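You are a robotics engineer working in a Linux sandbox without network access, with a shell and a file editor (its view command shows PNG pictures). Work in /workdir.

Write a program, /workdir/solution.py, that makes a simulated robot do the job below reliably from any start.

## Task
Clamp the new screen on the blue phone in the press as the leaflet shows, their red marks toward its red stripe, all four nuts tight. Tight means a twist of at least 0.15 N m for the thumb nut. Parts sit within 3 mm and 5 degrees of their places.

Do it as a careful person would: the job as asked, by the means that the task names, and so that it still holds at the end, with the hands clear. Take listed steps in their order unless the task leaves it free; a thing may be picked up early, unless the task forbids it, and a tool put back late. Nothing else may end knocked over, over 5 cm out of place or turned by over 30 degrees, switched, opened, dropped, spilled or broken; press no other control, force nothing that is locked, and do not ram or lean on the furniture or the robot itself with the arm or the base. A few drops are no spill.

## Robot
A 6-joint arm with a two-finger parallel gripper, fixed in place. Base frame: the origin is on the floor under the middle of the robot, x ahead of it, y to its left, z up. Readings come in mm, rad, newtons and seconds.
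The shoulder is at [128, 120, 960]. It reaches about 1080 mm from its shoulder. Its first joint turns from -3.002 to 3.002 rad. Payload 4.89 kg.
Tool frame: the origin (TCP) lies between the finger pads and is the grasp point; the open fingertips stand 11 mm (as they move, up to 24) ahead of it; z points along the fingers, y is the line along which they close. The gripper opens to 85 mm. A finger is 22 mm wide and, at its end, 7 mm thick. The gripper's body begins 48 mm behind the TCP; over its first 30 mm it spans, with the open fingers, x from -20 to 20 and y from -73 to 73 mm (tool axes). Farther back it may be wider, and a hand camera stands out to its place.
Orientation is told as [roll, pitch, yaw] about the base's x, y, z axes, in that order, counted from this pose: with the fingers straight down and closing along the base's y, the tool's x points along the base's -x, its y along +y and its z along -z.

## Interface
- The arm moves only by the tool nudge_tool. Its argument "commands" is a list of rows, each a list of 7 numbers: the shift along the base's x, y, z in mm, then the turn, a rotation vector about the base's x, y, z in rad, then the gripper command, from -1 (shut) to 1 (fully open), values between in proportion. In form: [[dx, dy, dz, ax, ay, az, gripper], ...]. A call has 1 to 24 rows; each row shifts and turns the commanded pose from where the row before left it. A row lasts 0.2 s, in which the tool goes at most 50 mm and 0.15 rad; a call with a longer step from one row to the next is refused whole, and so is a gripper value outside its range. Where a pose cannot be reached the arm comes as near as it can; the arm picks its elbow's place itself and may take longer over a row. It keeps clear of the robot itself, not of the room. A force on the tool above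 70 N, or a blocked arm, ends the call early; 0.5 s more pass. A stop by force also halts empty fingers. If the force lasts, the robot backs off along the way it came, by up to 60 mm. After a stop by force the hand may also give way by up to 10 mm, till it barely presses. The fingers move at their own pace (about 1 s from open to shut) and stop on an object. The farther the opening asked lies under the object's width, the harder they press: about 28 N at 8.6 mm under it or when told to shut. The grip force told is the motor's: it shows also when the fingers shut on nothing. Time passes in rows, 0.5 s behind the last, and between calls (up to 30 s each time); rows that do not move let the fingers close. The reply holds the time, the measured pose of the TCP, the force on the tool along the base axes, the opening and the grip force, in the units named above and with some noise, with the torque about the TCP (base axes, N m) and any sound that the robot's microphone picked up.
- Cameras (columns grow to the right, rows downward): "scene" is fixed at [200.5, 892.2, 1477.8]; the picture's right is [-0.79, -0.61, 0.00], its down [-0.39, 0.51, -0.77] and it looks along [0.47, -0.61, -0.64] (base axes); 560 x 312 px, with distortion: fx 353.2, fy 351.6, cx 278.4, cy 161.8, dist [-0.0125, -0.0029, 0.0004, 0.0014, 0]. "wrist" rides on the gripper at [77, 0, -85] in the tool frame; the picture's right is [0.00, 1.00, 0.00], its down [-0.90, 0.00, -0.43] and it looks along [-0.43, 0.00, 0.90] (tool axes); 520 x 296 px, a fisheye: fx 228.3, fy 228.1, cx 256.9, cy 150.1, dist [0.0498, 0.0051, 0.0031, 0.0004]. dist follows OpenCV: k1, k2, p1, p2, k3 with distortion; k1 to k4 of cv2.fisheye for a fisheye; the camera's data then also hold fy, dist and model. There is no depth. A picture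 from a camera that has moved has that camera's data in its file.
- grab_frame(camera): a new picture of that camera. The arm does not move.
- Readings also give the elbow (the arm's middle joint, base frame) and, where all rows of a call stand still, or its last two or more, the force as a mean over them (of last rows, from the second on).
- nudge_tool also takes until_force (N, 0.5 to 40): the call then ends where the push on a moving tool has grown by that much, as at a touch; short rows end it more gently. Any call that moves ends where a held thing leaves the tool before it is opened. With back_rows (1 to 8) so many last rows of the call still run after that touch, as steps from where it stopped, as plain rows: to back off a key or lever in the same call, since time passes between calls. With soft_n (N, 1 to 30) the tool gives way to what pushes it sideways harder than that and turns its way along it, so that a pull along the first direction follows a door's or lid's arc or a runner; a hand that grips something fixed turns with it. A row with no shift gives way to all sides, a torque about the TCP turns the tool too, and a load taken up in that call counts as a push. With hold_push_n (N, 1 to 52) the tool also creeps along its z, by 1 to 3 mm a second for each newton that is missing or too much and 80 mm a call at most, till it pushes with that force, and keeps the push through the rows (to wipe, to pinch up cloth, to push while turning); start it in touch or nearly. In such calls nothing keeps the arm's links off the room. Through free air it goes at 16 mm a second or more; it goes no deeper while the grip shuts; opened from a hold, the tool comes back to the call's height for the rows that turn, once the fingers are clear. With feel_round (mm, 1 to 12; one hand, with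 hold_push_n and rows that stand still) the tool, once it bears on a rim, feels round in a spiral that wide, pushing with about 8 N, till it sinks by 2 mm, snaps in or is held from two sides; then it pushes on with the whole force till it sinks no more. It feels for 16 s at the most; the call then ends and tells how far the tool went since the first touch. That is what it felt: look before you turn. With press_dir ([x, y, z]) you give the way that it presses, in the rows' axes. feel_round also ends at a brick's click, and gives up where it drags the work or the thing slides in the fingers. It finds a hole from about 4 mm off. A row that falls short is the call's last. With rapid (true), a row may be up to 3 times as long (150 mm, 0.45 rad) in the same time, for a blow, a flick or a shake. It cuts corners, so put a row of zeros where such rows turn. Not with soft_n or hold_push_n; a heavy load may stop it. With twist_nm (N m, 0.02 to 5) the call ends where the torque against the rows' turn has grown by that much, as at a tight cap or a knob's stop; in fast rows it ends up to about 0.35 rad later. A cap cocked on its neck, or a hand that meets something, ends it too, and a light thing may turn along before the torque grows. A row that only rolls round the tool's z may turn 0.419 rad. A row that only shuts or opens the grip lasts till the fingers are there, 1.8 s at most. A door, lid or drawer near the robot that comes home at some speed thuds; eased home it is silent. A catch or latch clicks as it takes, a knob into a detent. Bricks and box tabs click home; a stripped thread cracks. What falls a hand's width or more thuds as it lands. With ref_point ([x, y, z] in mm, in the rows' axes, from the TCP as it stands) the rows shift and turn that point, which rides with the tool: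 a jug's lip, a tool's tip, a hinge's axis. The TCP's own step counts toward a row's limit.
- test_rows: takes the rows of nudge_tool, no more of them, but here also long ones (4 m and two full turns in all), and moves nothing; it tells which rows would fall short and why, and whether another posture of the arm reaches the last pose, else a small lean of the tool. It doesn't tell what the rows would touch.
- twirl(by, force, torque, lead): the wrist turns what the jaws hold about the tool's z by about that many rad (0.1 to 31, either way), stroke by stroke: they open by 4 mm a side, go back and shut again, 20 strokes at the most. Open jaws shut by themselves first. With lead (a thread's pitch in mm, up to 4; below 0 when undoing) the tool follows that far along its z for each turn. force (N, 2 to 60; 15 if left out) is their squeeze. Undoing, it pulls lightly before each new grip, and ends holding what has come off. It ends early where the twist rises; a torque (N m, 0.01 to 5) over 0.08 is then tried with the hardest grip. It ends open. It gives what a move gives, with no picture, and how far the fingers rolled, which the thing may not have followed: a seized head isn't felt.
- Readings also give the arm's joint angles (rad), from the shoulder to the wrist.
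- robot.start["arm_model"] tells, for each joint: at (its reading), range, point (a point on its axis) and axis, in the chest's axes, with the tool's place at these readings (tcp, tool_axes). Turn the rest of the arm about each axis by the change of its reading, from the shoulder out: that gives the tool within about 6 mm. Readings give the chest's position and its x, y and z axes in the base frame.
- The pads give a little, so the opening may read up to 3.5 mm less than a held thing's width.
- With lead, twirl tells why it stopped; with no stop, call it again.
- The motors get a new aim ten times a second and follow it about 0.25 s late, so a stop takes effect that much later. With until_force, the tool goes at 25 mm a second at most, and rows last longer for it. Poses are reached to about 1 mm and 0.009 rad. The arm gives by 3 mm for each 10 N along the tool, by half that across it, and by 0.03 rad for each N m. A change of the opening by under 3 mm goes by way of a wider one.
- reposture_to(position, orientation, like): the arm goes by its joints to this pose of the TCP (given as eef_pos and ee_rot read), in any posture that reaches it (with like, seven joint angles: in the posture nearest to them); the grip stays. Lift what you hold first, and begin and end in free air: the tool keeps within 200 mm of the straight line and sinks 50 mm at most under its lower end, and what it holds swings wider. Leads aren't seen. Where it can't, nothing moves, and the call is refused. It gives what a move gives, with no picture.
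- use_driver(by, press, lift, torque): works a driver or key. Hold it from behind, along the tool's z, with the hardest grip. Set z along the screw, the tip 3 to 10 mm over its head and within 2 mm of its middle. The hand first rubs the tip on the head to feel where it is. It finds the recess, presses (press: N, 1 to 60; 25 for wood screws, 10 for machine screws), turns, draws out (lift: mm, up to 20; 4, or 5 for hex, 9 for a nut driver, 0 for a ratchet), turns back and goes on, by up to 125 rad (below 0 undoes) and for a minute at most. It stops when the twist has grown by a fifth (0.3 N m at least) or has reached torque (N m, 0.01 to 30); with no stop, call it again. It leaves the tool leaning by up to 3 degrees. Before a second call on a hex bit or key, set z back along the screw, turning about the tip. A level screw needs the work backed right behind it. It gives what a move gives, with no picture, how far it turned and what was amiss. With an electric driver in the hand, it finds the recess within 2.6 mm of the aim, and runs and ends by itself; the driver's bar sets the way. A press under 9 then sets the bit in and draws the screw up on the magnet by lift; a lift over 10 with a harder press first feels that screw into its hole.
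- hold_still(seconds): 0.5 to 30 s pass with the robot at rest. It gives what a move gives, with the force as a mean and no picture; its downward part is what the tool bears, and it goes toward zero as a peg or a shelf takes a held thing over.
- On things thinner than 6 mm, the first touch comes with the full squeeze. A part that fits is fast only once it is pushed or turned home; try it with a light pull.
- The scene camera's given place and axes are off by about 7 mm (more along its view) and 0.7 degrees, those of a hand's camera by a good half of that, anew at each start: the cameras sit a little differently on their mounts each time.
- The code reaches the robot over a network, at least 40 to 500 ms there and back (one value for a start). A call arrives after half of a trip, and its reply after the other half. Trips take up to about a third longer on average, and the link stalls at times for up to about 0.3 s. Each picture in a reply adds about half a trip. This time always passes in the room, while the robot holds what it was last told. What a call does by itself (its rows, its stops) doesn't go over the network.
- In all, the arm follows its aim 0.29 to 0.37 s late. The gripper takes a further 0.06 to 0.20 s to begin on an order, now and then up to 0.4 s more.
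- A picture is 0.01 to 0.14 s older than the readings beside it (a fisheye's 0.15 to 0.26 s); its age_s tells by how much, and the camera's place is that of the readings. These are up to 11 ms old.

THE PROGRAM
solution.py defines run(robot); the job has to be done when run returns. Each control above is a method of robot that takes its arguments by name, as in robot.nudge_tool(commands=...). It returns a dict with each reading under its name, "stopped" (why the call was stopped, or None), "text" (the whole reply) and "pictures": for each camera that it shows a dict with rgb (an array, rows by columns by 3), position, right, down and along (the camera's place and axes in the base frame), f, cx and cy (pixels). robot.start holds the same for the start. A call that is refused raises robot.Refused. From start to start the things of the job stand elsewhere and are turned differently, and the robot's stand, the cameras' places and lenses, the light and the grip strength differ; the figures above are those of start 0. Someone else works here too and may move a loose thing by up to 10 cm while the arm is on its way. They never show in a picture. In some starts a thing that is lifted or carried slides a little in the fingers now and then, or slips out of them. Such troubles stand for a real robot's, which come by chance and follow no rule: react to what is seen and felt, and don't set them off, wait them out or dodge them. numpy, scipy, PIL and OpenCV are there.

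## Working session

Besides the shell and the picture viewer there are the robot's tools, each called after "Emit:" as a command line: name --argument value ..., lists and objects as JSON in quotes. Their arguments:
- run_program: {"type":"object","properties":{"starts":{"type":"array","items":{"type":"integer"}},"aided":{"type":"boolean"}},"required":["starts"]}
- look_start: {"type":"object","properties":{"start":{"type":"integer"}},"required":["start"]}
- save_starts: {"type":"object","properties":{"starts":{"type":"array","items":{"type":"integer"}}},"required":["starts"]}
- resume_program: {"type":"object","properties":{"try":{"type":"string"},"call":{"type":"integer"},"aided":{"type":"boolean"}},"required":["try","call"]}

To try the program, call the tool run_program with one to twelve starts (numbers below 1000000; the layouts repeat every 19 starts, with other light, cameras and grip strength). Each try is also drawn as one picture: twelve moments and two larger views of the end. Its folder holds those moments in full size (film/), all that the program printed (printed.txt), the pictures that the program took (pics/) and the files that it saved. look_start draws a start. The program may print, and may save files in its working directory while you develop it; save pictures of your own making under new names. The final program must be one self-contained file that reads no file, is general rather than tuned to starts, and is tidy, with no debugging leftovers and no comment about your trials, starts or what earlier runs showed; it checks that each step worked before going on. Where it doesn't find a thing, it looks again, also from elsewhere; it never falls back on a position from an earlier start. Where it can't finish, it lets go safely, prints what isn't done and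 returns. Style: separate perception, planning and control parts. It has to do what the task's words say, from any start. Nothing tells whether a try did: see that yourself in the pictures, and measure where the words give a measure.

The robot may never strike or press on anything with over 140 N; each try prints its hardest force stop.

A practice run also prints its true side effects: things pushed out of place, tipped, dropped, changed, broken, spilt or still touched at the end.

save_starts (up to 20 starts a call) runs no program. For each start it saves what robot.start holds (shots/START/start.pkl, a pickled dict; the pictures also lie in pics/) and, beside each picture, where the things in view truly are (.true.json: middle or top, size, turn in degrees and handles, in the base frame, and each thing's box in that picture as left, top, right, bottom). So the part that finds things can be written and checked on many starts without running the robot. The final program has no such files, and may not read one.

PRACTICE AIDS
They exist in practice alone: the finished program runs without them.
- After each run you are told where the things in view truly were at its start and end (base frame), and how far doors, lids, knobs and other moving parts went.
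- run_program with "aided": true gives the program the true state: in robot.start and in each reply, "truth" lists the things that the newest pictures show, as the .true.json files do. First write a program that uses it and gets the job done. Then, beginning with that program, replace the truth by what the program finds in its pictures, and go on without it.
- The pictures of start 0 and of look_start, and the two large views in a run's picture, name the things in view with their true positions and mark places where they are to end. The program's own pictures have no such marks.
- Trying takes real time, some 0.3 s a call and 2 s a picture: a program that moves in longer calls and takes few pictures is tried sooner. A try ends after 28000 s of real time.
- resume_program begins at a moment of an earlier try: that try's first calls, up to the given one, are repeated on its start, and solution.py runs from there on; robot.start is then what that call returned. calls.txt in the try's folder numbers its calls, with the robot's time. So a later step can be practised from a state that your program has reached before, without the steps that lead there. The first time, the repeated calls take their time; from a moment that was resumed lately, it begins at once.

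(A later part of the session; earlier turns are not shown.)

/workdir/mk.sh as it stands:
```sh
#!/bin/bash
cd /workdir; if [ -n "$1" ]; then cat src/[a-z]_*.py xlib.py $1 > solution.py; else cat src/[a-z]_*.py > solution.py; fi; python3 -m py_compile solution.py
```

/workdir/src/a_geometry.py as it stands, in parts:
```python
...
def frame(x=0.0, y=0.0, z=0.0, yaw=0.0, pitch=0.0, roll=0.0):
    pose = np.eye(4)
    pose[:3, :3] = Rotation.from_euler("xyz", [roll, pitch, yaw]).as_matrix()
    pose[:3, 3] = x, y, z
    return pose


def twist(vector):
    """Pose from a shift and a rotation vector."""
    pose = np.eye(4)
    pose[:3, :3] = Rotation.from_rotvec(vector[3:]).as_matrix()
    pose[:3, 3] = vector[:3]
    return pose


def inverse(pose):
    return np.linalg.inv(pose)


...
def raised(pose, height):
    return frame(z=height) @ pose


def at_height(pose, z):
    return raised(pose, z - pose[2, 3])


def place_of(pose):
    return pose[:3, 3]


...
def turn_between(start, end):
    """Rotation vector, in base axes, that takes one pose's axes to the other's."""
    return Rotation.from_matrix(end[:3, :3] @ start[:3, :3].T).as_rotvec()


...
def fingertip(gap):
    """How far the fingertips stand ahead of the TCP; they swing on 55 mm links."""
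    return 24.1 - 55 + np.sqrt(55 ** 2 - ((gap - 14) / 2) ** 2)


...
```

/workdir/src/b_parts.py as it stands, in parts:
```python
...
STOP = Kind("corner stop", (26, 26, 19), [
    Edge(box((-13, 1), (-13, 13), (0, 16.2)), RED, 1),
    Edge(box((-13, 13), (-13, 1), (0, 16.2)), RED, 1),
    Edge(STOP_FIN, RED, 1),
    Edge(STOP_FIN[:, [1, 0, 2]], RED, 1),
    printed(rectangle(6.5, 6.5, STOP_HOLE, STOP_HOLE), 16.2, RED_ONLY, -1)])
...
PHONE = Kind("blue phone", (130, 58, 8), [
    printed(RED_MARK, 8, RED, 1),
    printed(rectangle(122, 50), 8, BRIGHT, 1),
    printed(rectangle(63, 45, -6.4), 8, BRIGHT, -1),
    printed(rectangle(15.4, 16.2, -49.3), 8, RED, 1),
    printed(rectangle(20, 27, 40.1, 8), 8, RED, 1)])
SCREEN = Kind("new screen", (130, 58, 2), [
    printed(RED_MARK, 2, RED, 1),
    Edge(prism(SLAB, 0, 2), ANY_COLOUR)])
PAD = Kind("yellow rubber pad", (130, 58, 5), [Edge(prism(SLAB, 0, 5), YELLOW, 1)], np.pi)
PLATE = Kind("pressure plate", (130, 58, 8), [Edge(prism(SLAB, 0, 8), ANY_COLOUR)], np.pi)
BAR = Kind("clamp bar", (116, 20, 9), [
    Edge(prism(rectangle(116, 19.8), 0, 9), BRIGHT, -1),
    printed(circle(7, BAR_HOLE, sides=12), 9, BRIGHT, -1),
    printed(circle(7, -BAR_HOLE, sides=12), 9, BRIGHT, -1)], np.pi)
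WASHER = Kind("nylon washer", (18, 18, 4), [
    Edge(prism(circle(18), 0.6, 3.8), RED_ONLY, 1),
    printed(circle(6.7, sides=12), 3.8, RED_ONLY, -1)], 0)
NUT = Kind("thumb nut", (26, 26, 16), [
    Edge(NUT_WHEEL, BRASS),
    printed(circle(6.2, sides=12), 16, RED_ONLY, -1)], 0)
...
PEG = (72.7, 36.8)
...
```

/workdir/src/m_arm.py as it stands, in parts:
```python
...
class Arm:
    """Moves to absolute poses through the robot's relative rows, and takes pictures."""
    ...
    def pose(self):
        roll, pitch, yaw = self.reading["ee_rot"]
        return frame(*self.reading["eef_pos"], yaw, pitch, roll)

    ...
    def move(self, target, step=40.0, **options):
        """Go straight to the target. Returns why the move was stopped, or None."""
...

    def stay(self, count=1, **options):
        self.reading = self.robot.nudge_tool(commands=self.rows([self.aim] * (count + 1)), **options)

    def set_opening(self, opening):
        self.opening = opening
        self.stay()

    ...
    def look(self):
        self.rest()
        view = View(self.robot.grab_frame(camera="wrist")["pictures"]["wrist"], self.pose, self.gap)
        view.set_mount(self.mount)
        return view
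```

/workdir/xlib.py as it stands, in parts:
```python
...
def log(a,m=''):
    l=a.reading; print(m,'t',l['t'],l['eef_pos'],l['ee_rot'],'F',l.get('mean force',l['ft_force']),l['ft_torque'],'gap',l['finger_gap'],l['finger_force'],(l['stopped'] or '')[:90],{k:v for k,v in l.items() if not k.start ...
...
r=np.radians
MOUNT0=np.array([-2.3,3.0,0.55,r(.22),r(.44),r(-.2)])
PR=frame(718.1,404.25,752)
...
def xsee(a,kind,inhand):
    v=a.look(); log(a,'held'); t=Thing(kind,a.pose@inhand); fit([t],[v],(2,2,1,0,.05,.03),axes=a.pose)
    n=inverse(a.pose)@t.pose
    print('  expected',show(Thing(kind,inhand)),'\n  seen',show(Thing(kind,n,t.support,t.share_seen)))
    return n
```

View /workdir/v/a.png

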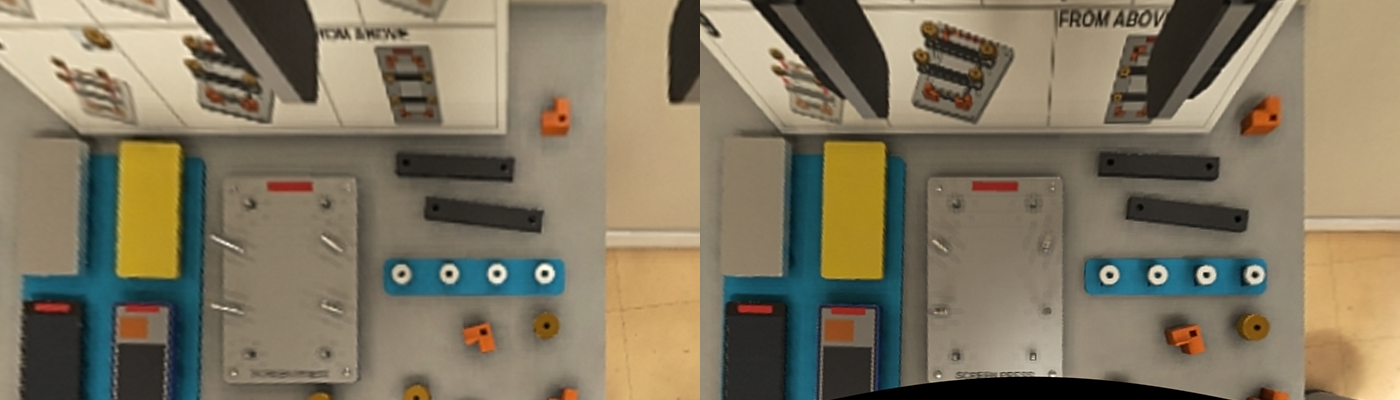

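```bash
cd /workdir; sed -i 's/^PEG = .*/PEG = (72.4, 36.4)/; s/^PEG_HEIGHT = .*/PEG_HEIGHT = 10.0/' src/b_parts.py; python3 - <<'E'
s=open('src/m_arm.py').read()
s=s.replace('''    def stay(self''','''    def settle(self, target, within=0.5, tries=5):
        """Go to the target and correct what the joints' play leaves."""
        self.move(target, 6)
        for _ in range(tries):
            miss = place_of(target) - place_of(self.pose)
            turn = turn_between(self.pose, target)
            if np.linalg.norm(miss[:2]) < within and abs(miss[2]) < 1.4 * within and np.abs(turn).max() < 0.006:
                break
            self.aim = twist(np.r_[0, 0, 0, -0.7 * turn]) @ at_place(target, (0, 0, 0))
            self.aim = at_place(self.aim, place_of(target) - 0.7 * miss)
            self.move(target)

    def stay(self''')
open('src/m_arm.py','w').write(s)
s=open('src/a_geometry.py').read()
s=s.replace('''def place_of(pose):''','''def at_place(pose, place):
    return frame(*(place - pose[:3, 3])) @ pose


def place_of(pose):''')
open('src/a_geometry.py','w').write(s)
E
cat >> xlib.py <<'E'
def xpick(a,part,grasp,width,high=850):
    h=part@grasp
    a.opening=width+12
    a.move(at_height(a.aim,high)); a.move(at_height(h,high)); a.move(raised(h,15)); a.settle(h); log(a,'down')
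    inhand=inverse(a.pose)@part
    a.set_opening(0); log(a,'shut')
    a.move(raised(h,15),5); a.move(at_height(h,high)); 
    return inhand
def xplace(a,kind,goal,ih,entry,width,push=12,force=3,high=850,release=True):
    h=goal@inverse(ih)
    a.move(at_height(h,high)); a.move(raised(h,entry+15)); a.settle(raised(h,entry+3)); log(a,'over %s'%place_of(h))
    a.move(raised(h,-3),2,until_force=force); log(a,'touch %.1f'%(a.pose[2,3]-h[2,3]))
    if a.pose[2,3]-h[2,3]>1.5 or not release:
        a.stay(4,hold_push_n=push,feel_round=3); a.aim=a.pose; log(a,'feel %.1f'%(a.pose[2,3]-h[2,3]))
    a.look()
    if release:
        a.set_opening(width+8); a.move(raised(a.aim,30),10); a.move(at_height(a.aim,high))
    return h
def centred(ih,p=(0,0,0)):
    ih=ih.copy(); ih[1,3]=0; return ih
E
cat > x3.py <<'E'
def run(robot):
    a=Arm(robot); a.mount=MOUNT0
    a.move(frame(650,250,950))
    stops=[(frame(659.9,220.6,740,r(104.6)),180),(frame(570.65,459.3,740,r(5.8)),-90),(frame(599.9,140.6,740,r(-10.5)),90),(frame(877,146.7,740,r(.3)),0)]
    for part,yaw in stops:
        sx,sy={0:(-1,-1),90:(1,-1),180:(1,1),-90:(-1,1)}[yaw]
        goal=PR@frame(sx*PEG[0],sy*PEG[1],0,r(yaw))@frame(6,6,0)
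        grasp=frame(*((-6,0) if yaw in(0,180) else (0,-6)),fingertip(26)+3,r(-yaw))
        ih=centred(xpick(a,part,grasp,26))
        if yaw==0: a.move(frame(780,147,850))
        xplace(a,STOP,goal,ih,10,26)
    z=0
    for kind,part,tilt,below in ((PHONE,frame(630.6,541.6,752,r(-1.45)),0,-1.5),(SCREEN,frame(632.6,633.6,752,r(-1.45)),0,1),(PAD,frame(784.4,537.7,752,r(-1.45)),r(-8),0),(PLATE,frame(786.7,629.7,752,r(-1.45)),r(-18),0)):
        print('=====',kind.name)
        t=fingertip(58); low=t*np.cos(tilt)+11*abs(np.sin(tilt))
        grasp=frame(t*np.sin(tilt),0,low-below,0,tilt)
        ih=centred(xpick(a,part,grasp,58))
        xsee(a,kind,ih)
        xplace(a,kind,PR@frame(z=z),ih,max(19-z,3),58)
        z+=kind.size[2]
    for part,sx in ((frame(783.85,216.5,740,r(-96.8)),1),(frame(831.3,244.55,740,r(-92.55)),-1)):
        print('===== bar')
        ih=centred(xpick(a,part,frame(0,0,fingertip(20)+2),20))
        xsee(a,BAR,ih)
        xplace(a,BAR,PR@frame(sx*30,0,23,r(-90)),ih,19,20)
    S=[(30,48),(-30,-48),(30,-48),(-30,48)]
    for y,s in zip((295.3,249.3,203.25,157.3),S):
        print('===== washer')
        ih=centred(xpick(a,frame(723.03,y,752),frame(0,0,fingertip(18)),18))
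        xsee(a,WASHER,ih)
        xplace(a,WASHER,PR@frame(*s,32),ih,10,18,push=8)
    a.opening=85; a.move(frame(718,404,850)); a.look()
    for p,s in zip(((603,281),),S):
        print('===== nut')
        ih=centred(xpick(a,frame(*p,740),frame(0,0,fingertip(26)+5),26))
        xsee(a,NUT,ih)
        xplace(a,NUT,PR@frame(*s,36),ih,6,26,push=8,release=False)
        for k in range(3):
            a.reading=robot.twirl(by=20,lead=1.0,torque=0.2); log(a,'twirl'); print(a.reading['text'][:600],a.reading['joint angles']); a.aim=a.pose
            a.look()
E
./mk.sh x3.py
```

```text
(no output)
```

Emit:
run_program --starts '[0]'

```text
start 0: the program ran to its end; ended at 707 s after 369 calls; force stops 1, the hardest at 70 N; side effects: sp stop3 on the floor; picture: runs/008_start0/film.png
truly, at the start (base frame, mm): blue phone middle [630.0, 542.0, 756.0], turned -91.0 degrees; new screen middle [633.0, 634.0, 753.0], turned -91.0 degrees; yellow rubber pad middle [784.0, 538.0, 754.0], turned -91.0 degrees; pressure plate middle [786.0, 630.0, 756.0], turned -91.0 degrees; clamp bar middle [784.0, 217.0, 744.0], turned -97.0 degrees; clamp bar middle [831.0, 245.0, 744.0], turned -93.0 degrees; corner stop middle [571.0, 460.0, 749.0], turned 6.0 degrees; nylon washer middle [723.0, 296.0, 754.0], turned -90.0 degrees; corner stop middle [878.0, 147.0, 749.0], turned 0.0 degrees; nylon washer middle [723.0, 250.0, 754.0], turned -90.0 degrees; corner stop middle [660.0, 221.0, 749.0], turned 105.0 degrees; nylon washer middle [723.0, 204.0, 754.0], turned -90.0 degrees; corner stop middle [600.0, 141.0, 749.0], turned -10.0 degrees; nylon washer middle [723.0, 158.0, 754.0], turned -90.0 degrees; thumb nut middle [603.0, 282.0, 748.0],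 turned -27.0 degrees; thumb nut middle [595.0, 375.0, 748.0], turned -81.0 degrees
truly, at the end (base frame, mm): blue phone middle [630.0, 542.0, 756.0], turned -91.0 degrees; new screen middle [719.0, 404.0, 753.0], turned -92.0 degrees; yellow rubber pad middle [719.0, 404.0, 757.0], turned -91.0 degrees; pressure plate middle [719.0, 404.0, 763.0], turned -92.0 degrees; clamp bar middle [748.0, 406.0, 772.0], turned -90.0 degrees; clamp bar middle [834.0, 246.0, 750.0], turned -79.0 degrees; corner stop middle [652.0, 436.0, 762.0], turned -85.0 degrees; nylon washer middle [748.0, 454.0, 778.0], turned -88.0 degrees; corner stop middle [651.0, 374.0, 761.0], turned -1.0 degrees; nylon washer middle [688.0, 357.0, 754.0], turned -85.0 degrees; corner stop middle [785.0, 435.0, 761.0], turned -173.0 degrees; corner stop middle [533.0, -41.0, 13.0], turned 115.0 degrees; nylon washer middle [688.0, 454.0, 754.0], turned -91.0 degrees; thumb nut middle [748.0, 453.0, 796.0], turned 82.0 degrees; thumb nut middle [595.0, 375.0, 748.0], turned -81.0 degrees; thumb nut middle [579.0, 229.0, 748.0], turned 159.0 degrees
 bears again, or is held from two sides; the commanded pose i {'the tool went since the first touch': [-0.2, -0.1, -0.2], 'stops so far': '1, the hardest at 70 N'}
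twirl t 620.5 [747.7, 453.0, 819.3] [0.009, 0.021, -2.259] F [-0.13, 0.14, -0.19] [0.0, 0.01, -0.03] gap 39.5 0.1  {'stops so far': '1, the hardest at 70 N', 'fingers rolled': 17.977, 'strokes': 7}
t: 620.5
eef_pos: [747.7, 453.0, 819.3]
ee_rot: [0.009, 0.021, -2.259]
ft_force: [0.2, -0.3, 0.0]
mean force: [-0.13, 0.14, -0.19]
ft_torque: [0.0, 0.01, -0.03]
finger_gap: 39.5
finger_force: 0.1
joint angles: [0.419, 0.946, 0.0, 1.018, 1.986, 1.569, 2.677]
elbow: [373.3, 145.3, 1208.7]
chest position: [0.1, -0.1, 960.1]
chest axes: [[1.0, 0.0, 0.0], [0.0, 1.0, 0.0], [0.0, 0.0, 1.0]]
stops so far: 1, the hardest at 70 N
fingers rolled: 17.977
strokes: 7 [0.419, 0.946, 0.0, 1.018, 1.986, 1.569, 2.677]
twirl t 691.0 [747.7, 452.8, 816.7] [0.013, -0.016, -0.578] F [0.1, -0.25, -0.17] [0.0, -0.03, -0.03] gap 38.8 0.1 the twist at the wrist rose to the torque asked for {'stops so far': '1, the hardest at 70 N', 'fingers rolled': 11.554, 'strokes': 7}
t: 691.0
eef_pos: [747.7, 452.8, 816.7]
ee_rot: [0.013, -0.016, -0.578]
ft_force: [-0.1, 0.6, 0.0]
mean force: [0.1, -0.25, -0.17]
ft_torque: [0.0, -0.03, -0.03]
finger_gap: 38.8
finger_force: 0.1
joint angles: [0.421, 0.951, 0.0, 1.012, 1.983, 1.576, 0.998]
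elbow: [375.7, 146.7, 1207.6]
chest position: [0.1, -0.1, 960.1]
chest axes: [[1.0, 0.0, 0.0], [0.0, 1.0, 0.0], [0.0, 0.0, 1.0]]
stops so far: 1, the hardest at 70 N
fingers rolled: 11.554
strokes: 7
stopped: the twist at the wrist rose to the torque asked for [0.421, 0.951, 0.0, 1.012, 1.983, 1.576, 0.998]
twirl t 706.1 [747.8, 452.8, 816.8] [0.012, -0.011, -0.939] F [-0.05, -0.13, -0.18] [0.01, 0.02, 0.01] gap 39.7 0.0 the twist at the wrist rose to the torque asked for {'stops so far': '1, the hardest at 70 N', 'fingers rolled': 0.227, 'strokes': 2}
t: 706.1
eef_pos: [747.8, 452.8, 816.8]
ee_rot: [0.012, -0.011, -0.939]
ft_force: [-0.1, 0.4, 0.3]
mean force: [-0.05, -0.13, -0.18]
ft_torque: [0.01, 0.02, 0.01]
finger_gap: 39.7
finger_force: 0.0
joint angles: [0.421, 0.955, 0.0, 1.005, 1.972, 1.58, 1.36]
elbow: [372.4, 147.5, 1205.0]
chest position: [0.1, -0.1, 960.1]
chest axes: [[1.0, 0.0, 0.0], [0.0, 1.0, 0.0], [0.0, 0.0, 1.0]]
stops so far: 1, the hardest at 70 N
fingers rolled: 0.227
strokes: 2
stopped: the twist at the wrist rose to the torque asked for [0.421, 0.955, 0.0, 1.005, 1.972, 1.58, 1.36]
```

```bash
cd /workdir; cut -c1-250 runs/008_start0/printed.txt | sed 's/stopped in row [0-9]*: the force on the tool changed.*/UF/; s/; the commanded pose[^{]*//; s/ t [0-9.]* / /; s/the tool went since the first touch/went/' | grep -v -e '^down' -e '^shut' -e '^$'| head -120
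```

```text
over [790.74 434.66 778.6 ] [790.8, 434.8, 791.2] [-0.004, 0.0, -0.002] F [0.2, -0.7, 0.9] [-0.02, -0.02, 0.0] gap 26.1 28.4  
touch 3.9 [791.5, 435.2, 782.5] [-0.004, 0.0, -0.002] F [0.9, 0.6, 0.0] [-0.01, -0.04, 0.02] gap 26.1 28.0 UF
feel 0.3 [792.0, 435.7, 778.9] [-0.004, 0.0, -0.002] F [1.01, 0.61, 7.17] [-0.04, 0.02, 0.01] gap 26.1 27.8 stopped in row 4: it sank and bears again, or is held from two sides{'went': [0.7
over [645.64 434.68 778.7 ] [646.0, 434.8, 791.8] [0.002, 0.004, -0.01] F [0.2, 0.7, 0.6] [-0.01, 0.02, 0.0] gap 25.9 28.0  
touch 7.1 [645.2, 435.2, 785.8] [0.002, 0.004, -0.01] F [-1.1, -0.3, -0.2] [0.03, 0.03, 0.04] gap 25.9 27.6 UF
feel -0.2 [645.1, 436.0, 778.5] [-0.005, -0.003, -0.002] F [-1.91, 1.03, 6.72] [-0.02, 0.04, -0.01] gap 25.9 27.4 stopped in row 4: it sank and bears again, or is held from two sides{'went'
over [790.7  373.83 778.4 ] [791.2, 373.9, 790.7] [0.004, 0.006, 0.007] F [-1.0, 0.3, 0.4] [0.0, 0.01, 0.01] gap 0.0 21.1  
touch 7.5 [791.1, 373.5, 785.9] [0.004, 0.006, 0.007] F [0.2, 0.0, 0.9] [0.02, -0.01, 0.01] gap 0.0 20.5 UF
feel 1.6 [791.0, 377.6, 780.0] [0.002, 0.002, 0.007] F [-0.84, 0.11, 7.75] [0.0, 0.02, -0.02] gap 0.0 20.8 stopped in row 4: it sank and bears again, or is held from two sides{'went': [0.0
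over [644.8  373.39 782.1 ] [644.9, 373.9, 794.1] [0.012, -0.012, 0.016] F [-0.1, -0.6, 0.3] [-0.01, -0.02, 0.0] gap 26.0 28.2  {'stops so far': '1, the hardest at 70 N'}
touch -2.5 [644.5, 373.9, 779.6] [0.012, -0.01, 0.007] F [0.7, 0.9, 0.0] [0.0, 0.02, 0.01] gap 26.0 28.3 UF
===== blue phone
held [630.1, 541.8, 849.2] [0.0, -0.006, -0.025] F [0.14, -0.09, -0.11] [-0.02, 0.01, 0.0] gap 0.0 21.1  {'stops so far': '1, the hardest at 70 N'}
  expected blue phone [ -0.03   0.   -20.5 ] yaw -0.07 tilt 0.21 sup 0.00 seen 0.00 
  seen blue phone [ -0.53  -0.46 -20.47] yaw -0.72 tilt 4.15 sup 0.12 seen 0.52
over [718.09 404.31 772.5 ] [717.7, 404.2, 794.6] [-0.003, 0.004, -0.002] F [-0.3, -0.5, -0.5] [0.03, -0.03, 0.01] gap 0.0 21.1  {'stops so far': '1, the hardest at 70 N'}
touch 3.5 [718.9, 404.6, 776.0] [-0.003, 0.004, -0.002] F [0.8, -0.8, 0.7] [0.04, 0.03, -0.02] gap 0.0 20.9 UF
feel 3.3 [717.6, 406.8, 775.8] [-0.007, -0.002, 0.021] F [-0.11, -0.57, 7.97] [-0.07, 0.13, 0.01] gap 0.0 21.1  {'went': [-1.4, 2.3, 0.0], 'stops so far': '1, the hardest at 70 N'}
===== new screen
held [634.4, 634.6, 849.5] [-0.005, -0.005, -0.023] F [0.15, -0.01, -0.29] [0.01, -0.01, 0.02] gap 58.1 27.6  {'stops so far': '1, the hardest at 70 N'}
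  expected new screen [ -0.46   0.   -18.5 ] yaw -0.13 tilt 0.29 sup 0.00 seen 0.00 
  seen new screen [ -0.06  -0.57 -18.82] yaw 0.03 tilt 0.39 sup 1.00 seen 0.88
over [718.51 404.32 778.5 ] [718.5, 404.3, 792.7] [-0.007, -0.007, 0.002] F [0.5, 0.1, -0.8] [-0.02, 0.02, -0.03] gap 58.1 27.6  {'stops so far': '1, the hardest at 70 N'}
touch 8.5 [719.1, 403.7, 787.0] [-0.009, -0.004, 0.0] F [-0.5, 1.0, -0.3] [0.02, 0.0, -0.02] gap 58.1 27.2 UF
feel -7.1 [719.8, 404.8, 771.4] [0.0, 0.0, -0.037] F [-0.98, -0.73, 6.57] [0.04, 0.04, 0.05] gap 58.1 27.3 stopped in row 4: it sank and bears again, or is held from two sides{'went': [0.8
===== yellow rubber pad
held [780.9, 537.8, 849.8] [-0.003, -0.138, -0.03] F [0.0, 0.1, -0.6] [0.01, 0.0, 0.01] gap 57.7 27.5  {'stops so far': '1, the hardest at 70 N'}
  expected yellow rubber pad [ -0.42   0.   -21.25] yaw 0.30 tilt 7.91 sup 0.00 seen 0.00 
  seen yellow rubber pad [  0.08  -0.68 -21.56] yaw 0.16 tilt 7.89 sup 1.00 seen 0.84
over [715.59 404.33 783.1 ] [715.6, 404.3, 795.2] [-0.002, -0.138, -0.002] F [-0.6, 0.4, -0.5] [0.03, 0.02, 0.01] gap 57.7 27.4  {'stops so far': '1, the hardest at 70 N'}
touch 6.4 [715.7, 404.2, 789.5] [-0.002, -0.136, 0.0] F [0.8, -0.6, -0.8] [-0.02, 0.0, -0.01] gap 57.7 27.7 UF
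feel -7.8 [716.7, 404.7, 775.3] [0.003, -0.141, -0.003] F [-2.15, -0.2, 5.85] [-0.04, -0.03, -0.01] gap 57.7 28.0 stopped in row 4: it sank and bears again, or is held from two sides{'went
===== pressure plate
held [780.4, 631.2, 850.7] [0.002, -0.318, -0.025] F [-0.17, -0.15, -1.88] [0.01, 0.01, -0.01] gap 58.0 27.6  {'stops so far': '1, the hardest at 70 N'}
  expected pressure plate [ -1.4    0.   -22.71] yaw -0.14 tilt 18.28 sup 0.00 seen 0.00 
  seen pressure plate [ -0.96  -0.64 -23.13] yaw -0.30 tilt 18.34 sup 0.92 seen 0.83
over [712.31 404.24 789.  ] [712.4, 404.2, 796.1] [0.002, -0.316, -0.003] F [-0.1, -0.2, -2.7] [-0.01, -0.01, 0.0] gap 58.0 27.9  {'stops so far': '1, the hardest at 70 N'}
touch -3.4 [711.9, 404.5, 785.6] [0.0, -0.316, -0.003] F [0.5, -0.3, -2.4] [0.01, -0.01, 0.01] gap 58.0 27.2  {'stops so far': '1, the hardest at 70 N'}
===== bar
held [784.3, 216.2, 849.5] [-0.002, 0.0, -1.691] F [0.13, -0.21, -0.6] [-0.01, 0.0, 0.02] gap 20.2 27.9  {'stops so far': '1, the hardest at 70 N'}
  expected clamp bar [  0.37   0.   -26.1 ] yaw 0.09 tilt 0.31 sup 0.00 seen 0.00 
  seen clamp bar [  0.33   0.52 -25.53] yaw -0.01 tilt 0.24 sup 0.93 seen 0.74
over [748.05 404.49 801.1 ] [747.7, 404.2, 823.3] [0.004, 0.005, -1.573] F [-0.9, -0.2, -0.6] [0.0, 0.01, 0.01] gap 20.2 27.9  {'stops so far': '1, the hardest at 70 N'}
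touch -3.5 [747.7, 404.5, 797.6] [0.004, 0.005, -1.573] F [0.0, 0.1, 0.5] [0.01, 0.03, -0.03] gap 20.2 27.6  {'stops so far': '1, the hardest at 70 N'}
===== bar
held [832.9, 244.5, 841.8] [-0.066, -0.012, -1.616] F [0.29, 0.18, -0.11] [-0.02, -0.02, 0.01] gap 0.1 20.4  {'stops so far': '1, the hardest at 70 N'}
  expected clamp bar [  0.27   0.   -28.5 ] yaw 0.04 tilt 1.02 sup 0.00 seen 0.00 
  seen clamp bar [ -0.13  -2.18 -28.5 ] yaw -4.27 tilt 4.10 sup 0.25 seen 0.49
over [687.62 404.38 803.5 ] [687.2, 404.4, 825.6] [0.022, 0.0, -1.566] F [0.5, -0.5, -1.2] [-0.01, 0.01, 0.03] gap 0.1 20.7  {'stops so far': '1, the hardest at 70 N'}
touch -2.9 [686.9, 404.4, 800.6] [0.022, 0.002, -1.566] F [-0.3, 0.1, 0.5] [-0.01, -0.03, 0.02] gap 0.1 20.8  {'stops so far': '1, the hardest at 70 N'}
===== washer
held [721.8, 294.8, 848.9] [0.003, 0.0, 0.0] F [-0.05, 0.03, 0.14] [0.02, 0.02, -0.03] gap 18.0 27.9  {'stops so far': '1, the hardest at 70 N'}
  expected nylon washer [ -0.07   0.   -23.2 ] yaw 0.00 tilt 0.17 sup 0.00 seen 0.00 
  seen nylon washer [  0.36  -0.99 -23.16] yaw -0.00 tilt 0.40 sup 0.36 seen 0.66
over [748.17 452.18 807.2 ] [747.7, 452.3, 820.5] [0.003, 0.0, 0.0] F [0.5, 0.6, 0.0] [-0.02, 0.03, 0.0] gap 18.0 27.4  {'stops so far': '1, the hardest at 70 N'}
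touch 5.0 [748.0, 452.3, 812.2] [0.003, 0.0, 0.0] F [-0.3, 1.0, -0.4] [0.04, 0.0, -0.02] gap 18.0 27.6 UF
feel -8.2 [747.0, 453.3, 799.0] [-0.017, -0.018, 0.003] F [0.16, 0.88, 6.84] [0.11, -0.06, -0.07] gap 18.0 27.7  {'went': [-1.0, 0.7, -0.6], 'stops so far': '1, the hardest at 70 N'}
===== washer
held [723.2, 249.2, 848.9] [-0.001, -0.003, -0.004] F [0.12, 0.06, -0.29] [0.0, 0.0, -0.01] gap 18.0 27.5  {'stops so far': '1, the hardest at 70 N'}
  expected nylon washer [ -0.04   0.   -24.3 ] yaw 0.23 tilt 0.18 sup 0.00 seen 0.00 
  seen nylon washer [  0.3   -0.68 -24.28] yaw 0.23 tilt 0.66 sup 0.32 seen 0.66
over [688.07 356.27 808.3 ] [687.9, 356.9, 821.4] [-0.001, -0.003, -0.004] F [0.0, -0.9, 0.2] [0.0, -0.01, 0.03] gap 18.0 28.0  {'stops so far': '1, the hardest at 70 N'}
touch 4.5 [687.8, 356.4, 812.8] [-0.001, -0.003, -0.004] F [0.6, 1.0, -0.4] [0.02, -0.02, 0.0] gap 18.0 28.0 UF
feel -23.5 [687.8, 356.7, 784.8] [0.014, 0.003, 0.011] F [0.08, 0.38, 6.19] [0.18, -0.02, 0.02] gap 18.0 27.0  {'went': [-0.1, 0.4, -0.5], 'stops so far': '1, the hardest at 70 N'}
===== washer
held [722.2, 203.0, 849.2] [0.0, -0.004, -0.004] F [0.08, 0.23, 0.12] [-0.05, -0.01, -0.01] gap 18.1 27.8  {'stops so far': '1, the hardest at 70 N'}
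  expected nylon washer [  0.03   0.   -23.9 ] yaw -0.11 tilt 0.17 sup 0.00 seen 0.00 
  seen nylon washer [  0.89  -0.24 -23.68] yaw -0.11 tilt 0.72 sup 0.29 seen 0.63
over [748.07 356.32 807.9 ] [748.5, 356.7, 820.9] [-0.003, 0.0, 0.004] F [0.0, 0.2, 0.1] [-0.03, 0.01, 0.02] gap 18.1 27.4  {'stops so far': '1, the hardest at 70 N'}
touch -3.2 [748.3, 356.5, 804.7] [-0.002, -0.002, 0.004] F [0.5, -0.1, -0.5] [-0.01, 0.01, -0.01] gap 18.1 28.3  {'stops so far': '1, the hardest at 70 N'}
===== washer
held [724.1, 156.4, 849.0] [0.002, 0.002, -0.003] F [-0.01, 0.12, 0.06] [-0.04, -0.04, 0.01] gap 18.1 28.0  {'stops so far': '1, the hardest at 70 N'}
  expected nylon washer [ -0.82   0.   -23.2 ] yaw -0.11 tilt 0.13 sup 0.00 seen 0.00 
  seen nylon washer [  0.19  -0.62 -22.98] yaw -0.11 tilt 0.83 sup 0.46 seen 0.63
over [688.87 452.27 807.2 ] [689.2, 452.2, 819.7] [-0.002, -0.002, 0.002] F [-0.5, -0.4, 0.0] [0.02, 0.0, -0.01] gap 18.1 28.0  {'stops so far': '1, the hardest at 70 N'}
touch -2.5 [688.6, 452.7, 804.7] [-0.002, -0.002, 0.002] F [0.1, 1.0, -0.2] [0.0, 0.0, -0.01] gap 18.1 27.8  {'stops so far': '1, the hardest at 70 N'}
===== nut
held [603.9, 282.5, 849.5] [0.002, 0.0, 0.003] F [-0.13, 0.08, -0.79] [0.02, 0.03, -0.01] gap 26.2 28.1  {'stops so far': '1, the hardest at 70 N'}
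  expected thumb nut [ -0.2   0.  -28.8] yaw -0.17 tilt 0.11 sup 0.00 seen 0.00 
  seen thumb nut [ -0.23  -0.72 -28.93] yaw -0.92 tilt 0.28 sup 1.00 seen 0.74
over [748.3  452.19 816.8 ] [748.3, 452.3, 825.8] [0.002, 0.0, 0.003] F [1.0, 0.0, -1.1] [0.02, 0.0, 0.03] gap 26.2 28.1  {'stops so far': '1, the hardest at 70 N'}
touch 4.9 [748.0, 453.1, 821.7] [0.002, 0.0, 0.003] F [0.8, 0.4, 0.6] [0.05, 0.05, 0.0] gap 26.2 27.6 UF
feel 4.6 [747.8, 452.9, 821.4] [0.012, -0.009, -0.006] F [-1.35, 2.43, 7.32] [-0.04, 0.0, -0.03] gap 26.2 27.9 stopped in row 4: it sank and bears again, or is held from two sides{'went': 
twirl [747.7, 453.0, 819.3] [0.009, 0.021, -2.259] F [-0.13, 0.14, -0.19] [0.0, 0.01, -0.03] gap 39.5 0.1  {'stops so far': '1, the hardest at 70 N', 'fingers rolled': 17.977, 'strokes': 7}
t: 620.5
eef_pos: [747.7, 453.0, 819.3]
ee_rot: [0.009, 0.021, -2.259]
ft_force: [0.2, -0.3, 0.0]
mean force: [-0.13, 0.14, -0.19]
ft_torque: [0.0, 0.01, -0.03]
finger_gap: 39.5
finger_force: 0.1
joint angles: [0.419, 0.946, 0.0, 1.018, 1.986, 1.569, 2.677]
elbow: [373.3, 145.3, 1208.7]
chest position: [0.1, -0.1, 960.1]
chest axes: [[1.0, 0.0, 0.0], [0.0, 1.0, 0.0], [0.0, 0.0, 1.0]]
stops so far: 1, the hardest at 70 N
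fingers rolled: 17.977
strokes: 7 [0.419, 0.946, 0.0, 1.018, 1.986, 1.569, 2.677]
twirl [747.7, 452.8, 816.7] [0.013, -0.016, -0.578] F [0.1, -0.25, -0.17] [0.0, -0.03, -0.03] gap 38.8 0.1 the twist at the wrist rose to the torque asked for {'stops so far': '1, the hardest at 70 N', 'fingers rolled': 11.554, 'strokes': 7}
t: 691.0
eef_pos: [747.7, 452.8, 816.7]
ee_rot: [0.013, -0.016, -0.578]
ft_force: [-0.1, 0.6, 0.0]
mean force: [0.1, -0.25, -0.17]
ft_torque: [0.0, -0.03, -0.03]
finger_gap: 38.8
finger_force: 0.1
joint angles: [0.421, 0.951, 0.0, 1.012, 1.983, 1.576, 0.998]
elbow: [375.7, 146.7, 1207.6]
chest position: [0.1, -0.1, 960.1]
chest axes: [[1.0, 0.0, 0.0], [0.0, 1.0, 0.0], [0.0, 0.0, 1.0]]
stops so far: 1, the hardest at 70 N
fingers rolled: 11.554
strokes: 7
stopped: the twist at the wrist rose to the torque asked for [0.421, 0.951, 0.0, 1.012, 1.983, 1.576, 0.998]
twirl [747.8, 452.8, 816.8] [0.012, -0.011, -0.939] F [-0.05, -0.13, -0.18] [0.01, 0.02, 0.01] gap 39.7 0.0 the twist at the wrist rose to the torque asked for {'stops so far': '1, the hardest at 70 N', 'fingers rolled': 0.227, 'strokes': 2}
t: 706.1
eef_pos: [747.8, 452.8, 816.8]
ee_rot: [0.012, -0.011, -0.939]
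```

```bash
cd /workdir; ls; ls src runs runs/008*; wc -l src/*.py *.py
```

```text
__pycache__
cal0.py
cal1.py
dev.py
devlib.py
geo.py
m1.py
m2.py
m3.py
m4.py
m5.py
mk.sh
mount0.npy
pics
runs
shots
solution.py
src
start0
v
x0.npy
x1.py
x2.py
x3.py
xlib.py
runs:
002_start1
003_start0
004_start0
005_start0
006_start0
007_start0
008_start0

runs/008_start0:
calls.txt
film
film.png
pics
printed.txt
solution.py

src:
a_geometry.py
b_parts.py
c_view.py
m_arm.py
  156 src/a_geometry.py
   46 src/b_parts.py
  229 src/c_view.py
   84 src/m_arm.py
   46 cal0.py
   30 cal1.py
   33 dev.py
   29 devlib.py
   37 geo.py
    5 m1.py
   25 m2.py
   59 m3.py
    5 m4.py
   18 m5.py
  595 solution.py
   35 x1.py
   28 x2.py
   40 x3.py
   40 xlib.py
 1540 total
```

```bash
cd /workdir; cat src/a_geometry.py src/b_parts.py
```

```text
"""Clamp the new screen on the blue phone in the screen press, as the leaflet shows.

Leaflet order: four corner stops, phone, screen, rubber pad, pressure plate,
two clamp bars, four washers, four thumb nuts.

Lengths are in mm and angles in rad. A pose is a 4x4 matrix in the base frame. A part's
frame has its origin in the middle of its underside. The hand frame has its origin at the
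TCP, y along the closing line, z up the fingers and the camera on its -x side.
"""
import itertools
from dataclasses import dataclass, field

import cv2
import numpy as np
from scipy.ndimage import gaussian_filter1d
from scipy.optimize import least_squares
from scipy.spatial.transform import Rotation

# ======================================================================================
# Geometry of the hand and of the parts
# ======================================================================================


def frame(x=0.0, y=0.0, z=0.0, yaw=0.0, pitch=0.0, roll=0.0):
    pose = np.eye(4)
    pose[:3, :3] = Rotation.from_euler("xyz", [roll, pitch, yaw]).as_matrix()
    pose[:3, 3] = x, y, z
    return pose


def twist(vector):
    """Pose from a shift and a rotation vector."""
    pose = np.eye(4)
    pose[:3, :3] = Rotation.from_rotvec(vector[3:]).as_matrix()
    pose[:3, 3] = vector[:3]
    return pose


def inverse(pose):
    return np.linalg.inv(pose)


def transform(pose, points):
    return np.asarray(points, float) @ pose[:3, :3].T + pose[:3, 3]


def raised(pose, height):
    return frame(z=height) @ pose


def at_height(pose, z):
    return raised(pose, z - pose[2, 3])


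def at_place(pose, place):
    return frame(*(place - pose[:3, 3])) @ pose


def place_of(pose):
    return pose[:3, 3]


def yaw_of(pose):
    return np.arctan2(pose[1, 0], pose[0, 0])


def tilt_of(pose):
    return np.arccos(np.clip(pose[2, 2], -1, 1))


def turn_between(start, end):
    """Rotation vector, in base axes, that takes one pose's axes to the other's."""
    return Rotation.from_matrix(end[:3, :3] @ start[:3, :3].T).as_rotvec()


def apart(one, other):
    """Horizontal distance between two poses."""
    return np.linalg.norm(one[:2, 3] - other[:2, 3])


def wrap(angle, period=2 * np.pi):
    return (angle + period / 2) % period - period / 2


def rectangle(length, width, x=0.0, y=0.0, corner=0.0):
    """Outline of a rectangle, with rounded corners if a radius is given."""
    points = []
    for quarter, (sx, sy) in enumerate([(1, 1), (-1, 1), (-1, -1), (1, -1)]):
        for angle in (quarter + np.linspace(0, 1, 4 if corner else 1)) * np.pi / 2:
            points.append([x + sx * (length / 2 - corner) + corner * np.cos(angle),
                           y + sy * (width / 2 - corner) + corner * np.sin(angle)])
    return np.array(points)


def circle(diameter, x=0.0, y=0.0, sides=24):
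    angles = np.arange(sides) * 2 * np.pi / sides
    return np.c_[x + diameter / 2 * np.cos(angles), y + diameter / 2 * np.sin(angles)]


def prism(outline, *heights):
    """Corners of an outline repeated at the given heights."""
    return np.vstack([np.c_[outline, np.full(len(outline), float(z))] for z in heights])


def box(xs, ys, zs):
    return np.array(list(itertools.product(xs, ys, zs)), float)


def fingertip(gap):
    """How far the fingertips stand ahead of the TCP; they swing on 55 mm links."""
    return 24.1 - 55 + np.sqrt(55 ** 2 - ((gap - 14) / 2) ** 2)


def finger_solids(gap):
    """Convex pieces of both fingers in the hand frame."""
    end, half = -fingertip(gap), gap / 2
    linkage = [(half + 2, end + 38), (half + 32, end + 44), (half / 3 + 54, 75), (13, 75), (13, 60)]
    one = [box((-11, 11), (half, half + 7), (end, end + 38)),
           box((-8, 8), (half + 7, half + 14), (end + 12, end + 38)),
           np.array([(x, y, z) for x in (-19, 19) for y, z in linkage], float)]
    return one + [solid * [1, -1, 1] for solid in one]


@dataclass
class Edge:
    """A convex piece whose outline shows in pictures, and the colour change to look for there.

    With a sign, the first mix of red, green and blue is higher (+1) or lower (-1) inside the
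    outline. With sign 0 any change in the mixes counts.
    """
    corners: np.ndarray
    mixes: tuple
    sign: int = 0
    solid: bool = True


def printed(outline, z, mixes, sign):
    """A flat mark or the mouth of a hole."""
    return Edge(prism(outline, z), mixes, sign, solid=False)


@dataclass(eq=False)
class Kind:
    """A kind of part: its size, its edges and the turn after which it looks the same."""
    name: str
    size: tuple
    edges: list = field(repr=False)
    period: float = 2 * np.pi


RED = ((1, -0.5, -0.5),)
BRIGHT = ((0.4, 0.4, 0.2),)
RED_ONLY = ((1, 0, 0),)
YELLOW = ((0.5, 0.5, -1),)
BRASS = ((0.5, 0.5, -1), (0.12, 0.12, 0.12))
ANY_COLOUR = ((0.6, 0, 0), (0, 0.6, 0), (0, 0, 0.6))

SLAB = rectangle(130, 58, corner=4)
RED_MARK = rectangle(7.5, 32, 59)
STOP_HOLE = -6.0
STOP_FIN = np.array([(x, y, z) for y in (-0.5, 13) for x, z in ((1, 16), (-1, 16), (-0.3, 18.6), (-2, 18.6))])
NUT_WHEEL = np.vstack([prism(circle(25.2), 6, 15), prism(circle(23.6), 16)])
BAR_HOLE = 48.0

# A corner stop's hole is in its (-x, -y) corner and its notch opens toward (+x, +y).
STOP = Kind("corner stop", (26, 26, 19), [
    Edge(box((-13, 1), (-13, 13), (0, 16.2)), RED, 1),
    Edge(box((-13, 13), (-13, 1), (0, 16.2)), RED, 1),
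    Edge(STOP_FIN, RED, 1),
    Edge(STOP_FIN[:, [1, 0, 2]], RED, 1),
    printed(rectangle(6.5, 6.5, STOP_HOLE, STOP_HOLE), 16.2, RED_ONLY, -1)])
# The phone and the screen have their red marks toward +x.
PHONE = Kind("blue phone", (130, 58, 8), [
    printed(RED_MARK, 8, RED, 1),
    printed(rectangle(122, 50), 8, BRIGHT, 1),
    printed(rectangle(63, 45, -6.4), 8, BRIGHT, -1),
    printed(rectangle(15.4, 16.2, -49.3), 8, RED, 1),
    printed(rectangle(20, 27, 40.1, 8), 8, RED, 1)])
SCREEN = Kind("new screen", (130, 58, 2), [
    printed(RED_MARK, 2, RED, 1),
    Edge(prism(SLAB, 0, 2), ANY_COLOUR)])
PAD = Kind("yellow rubber pad", (130, 58, 5), [Edge(prism(SLAB, 0, 5), YELLOW, 1)], np.pi)
PLATE = Kind("pressure plate", (130, 58, 8), [Edge(prism(SLAB, 0, 8), ANY_COLOUR)], np.pi)
BAR = Kind("clamp bar", (116, 20, 9), [
    Edge(prism(rectangle(116, 19.8), 0, 9), BRIGHT, -1),
    printed(circle(7, BAR_HOLE, sides=12), 9, BRIGHT, -1),
    printed(circle(7, -BAR_HOLE, sides=12), 9, BRIGHT, -1)], np.pi)
WASHER = Kind("nylon washer", (18, 18, 4), [
    Edge(prism(circle(18), 0.6, 3.8), RED_ONLY, 1),
    printed(circle(6.7, sides=12), 3.8, RED_ONLY, -1)], 0)
NUT = Kind("thumb nut", (26, 26, 16), [
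    Edge(NUT_WHEEL, BRASS),
    printed(circle(6.2, sides=12), 16, RED_ONLY, -1)], 0)

# The press's frame lies in the middle of its top face, with x toward the red stripe.
PRESS = Kind("press", (200, 130, 12), [
    printed(rectangle(9, 44, 90.5), 0, RED, 1),
    Edge(prism(rectangle(199.8, 129.7, corner=6), -0.2), BRIGHT)])
PEG = (72.4, 36.4)
PEG_HEIGHT = 10.0
STUD = (30.0, 48.0)
STUD_HEIGHT = 42.0
```

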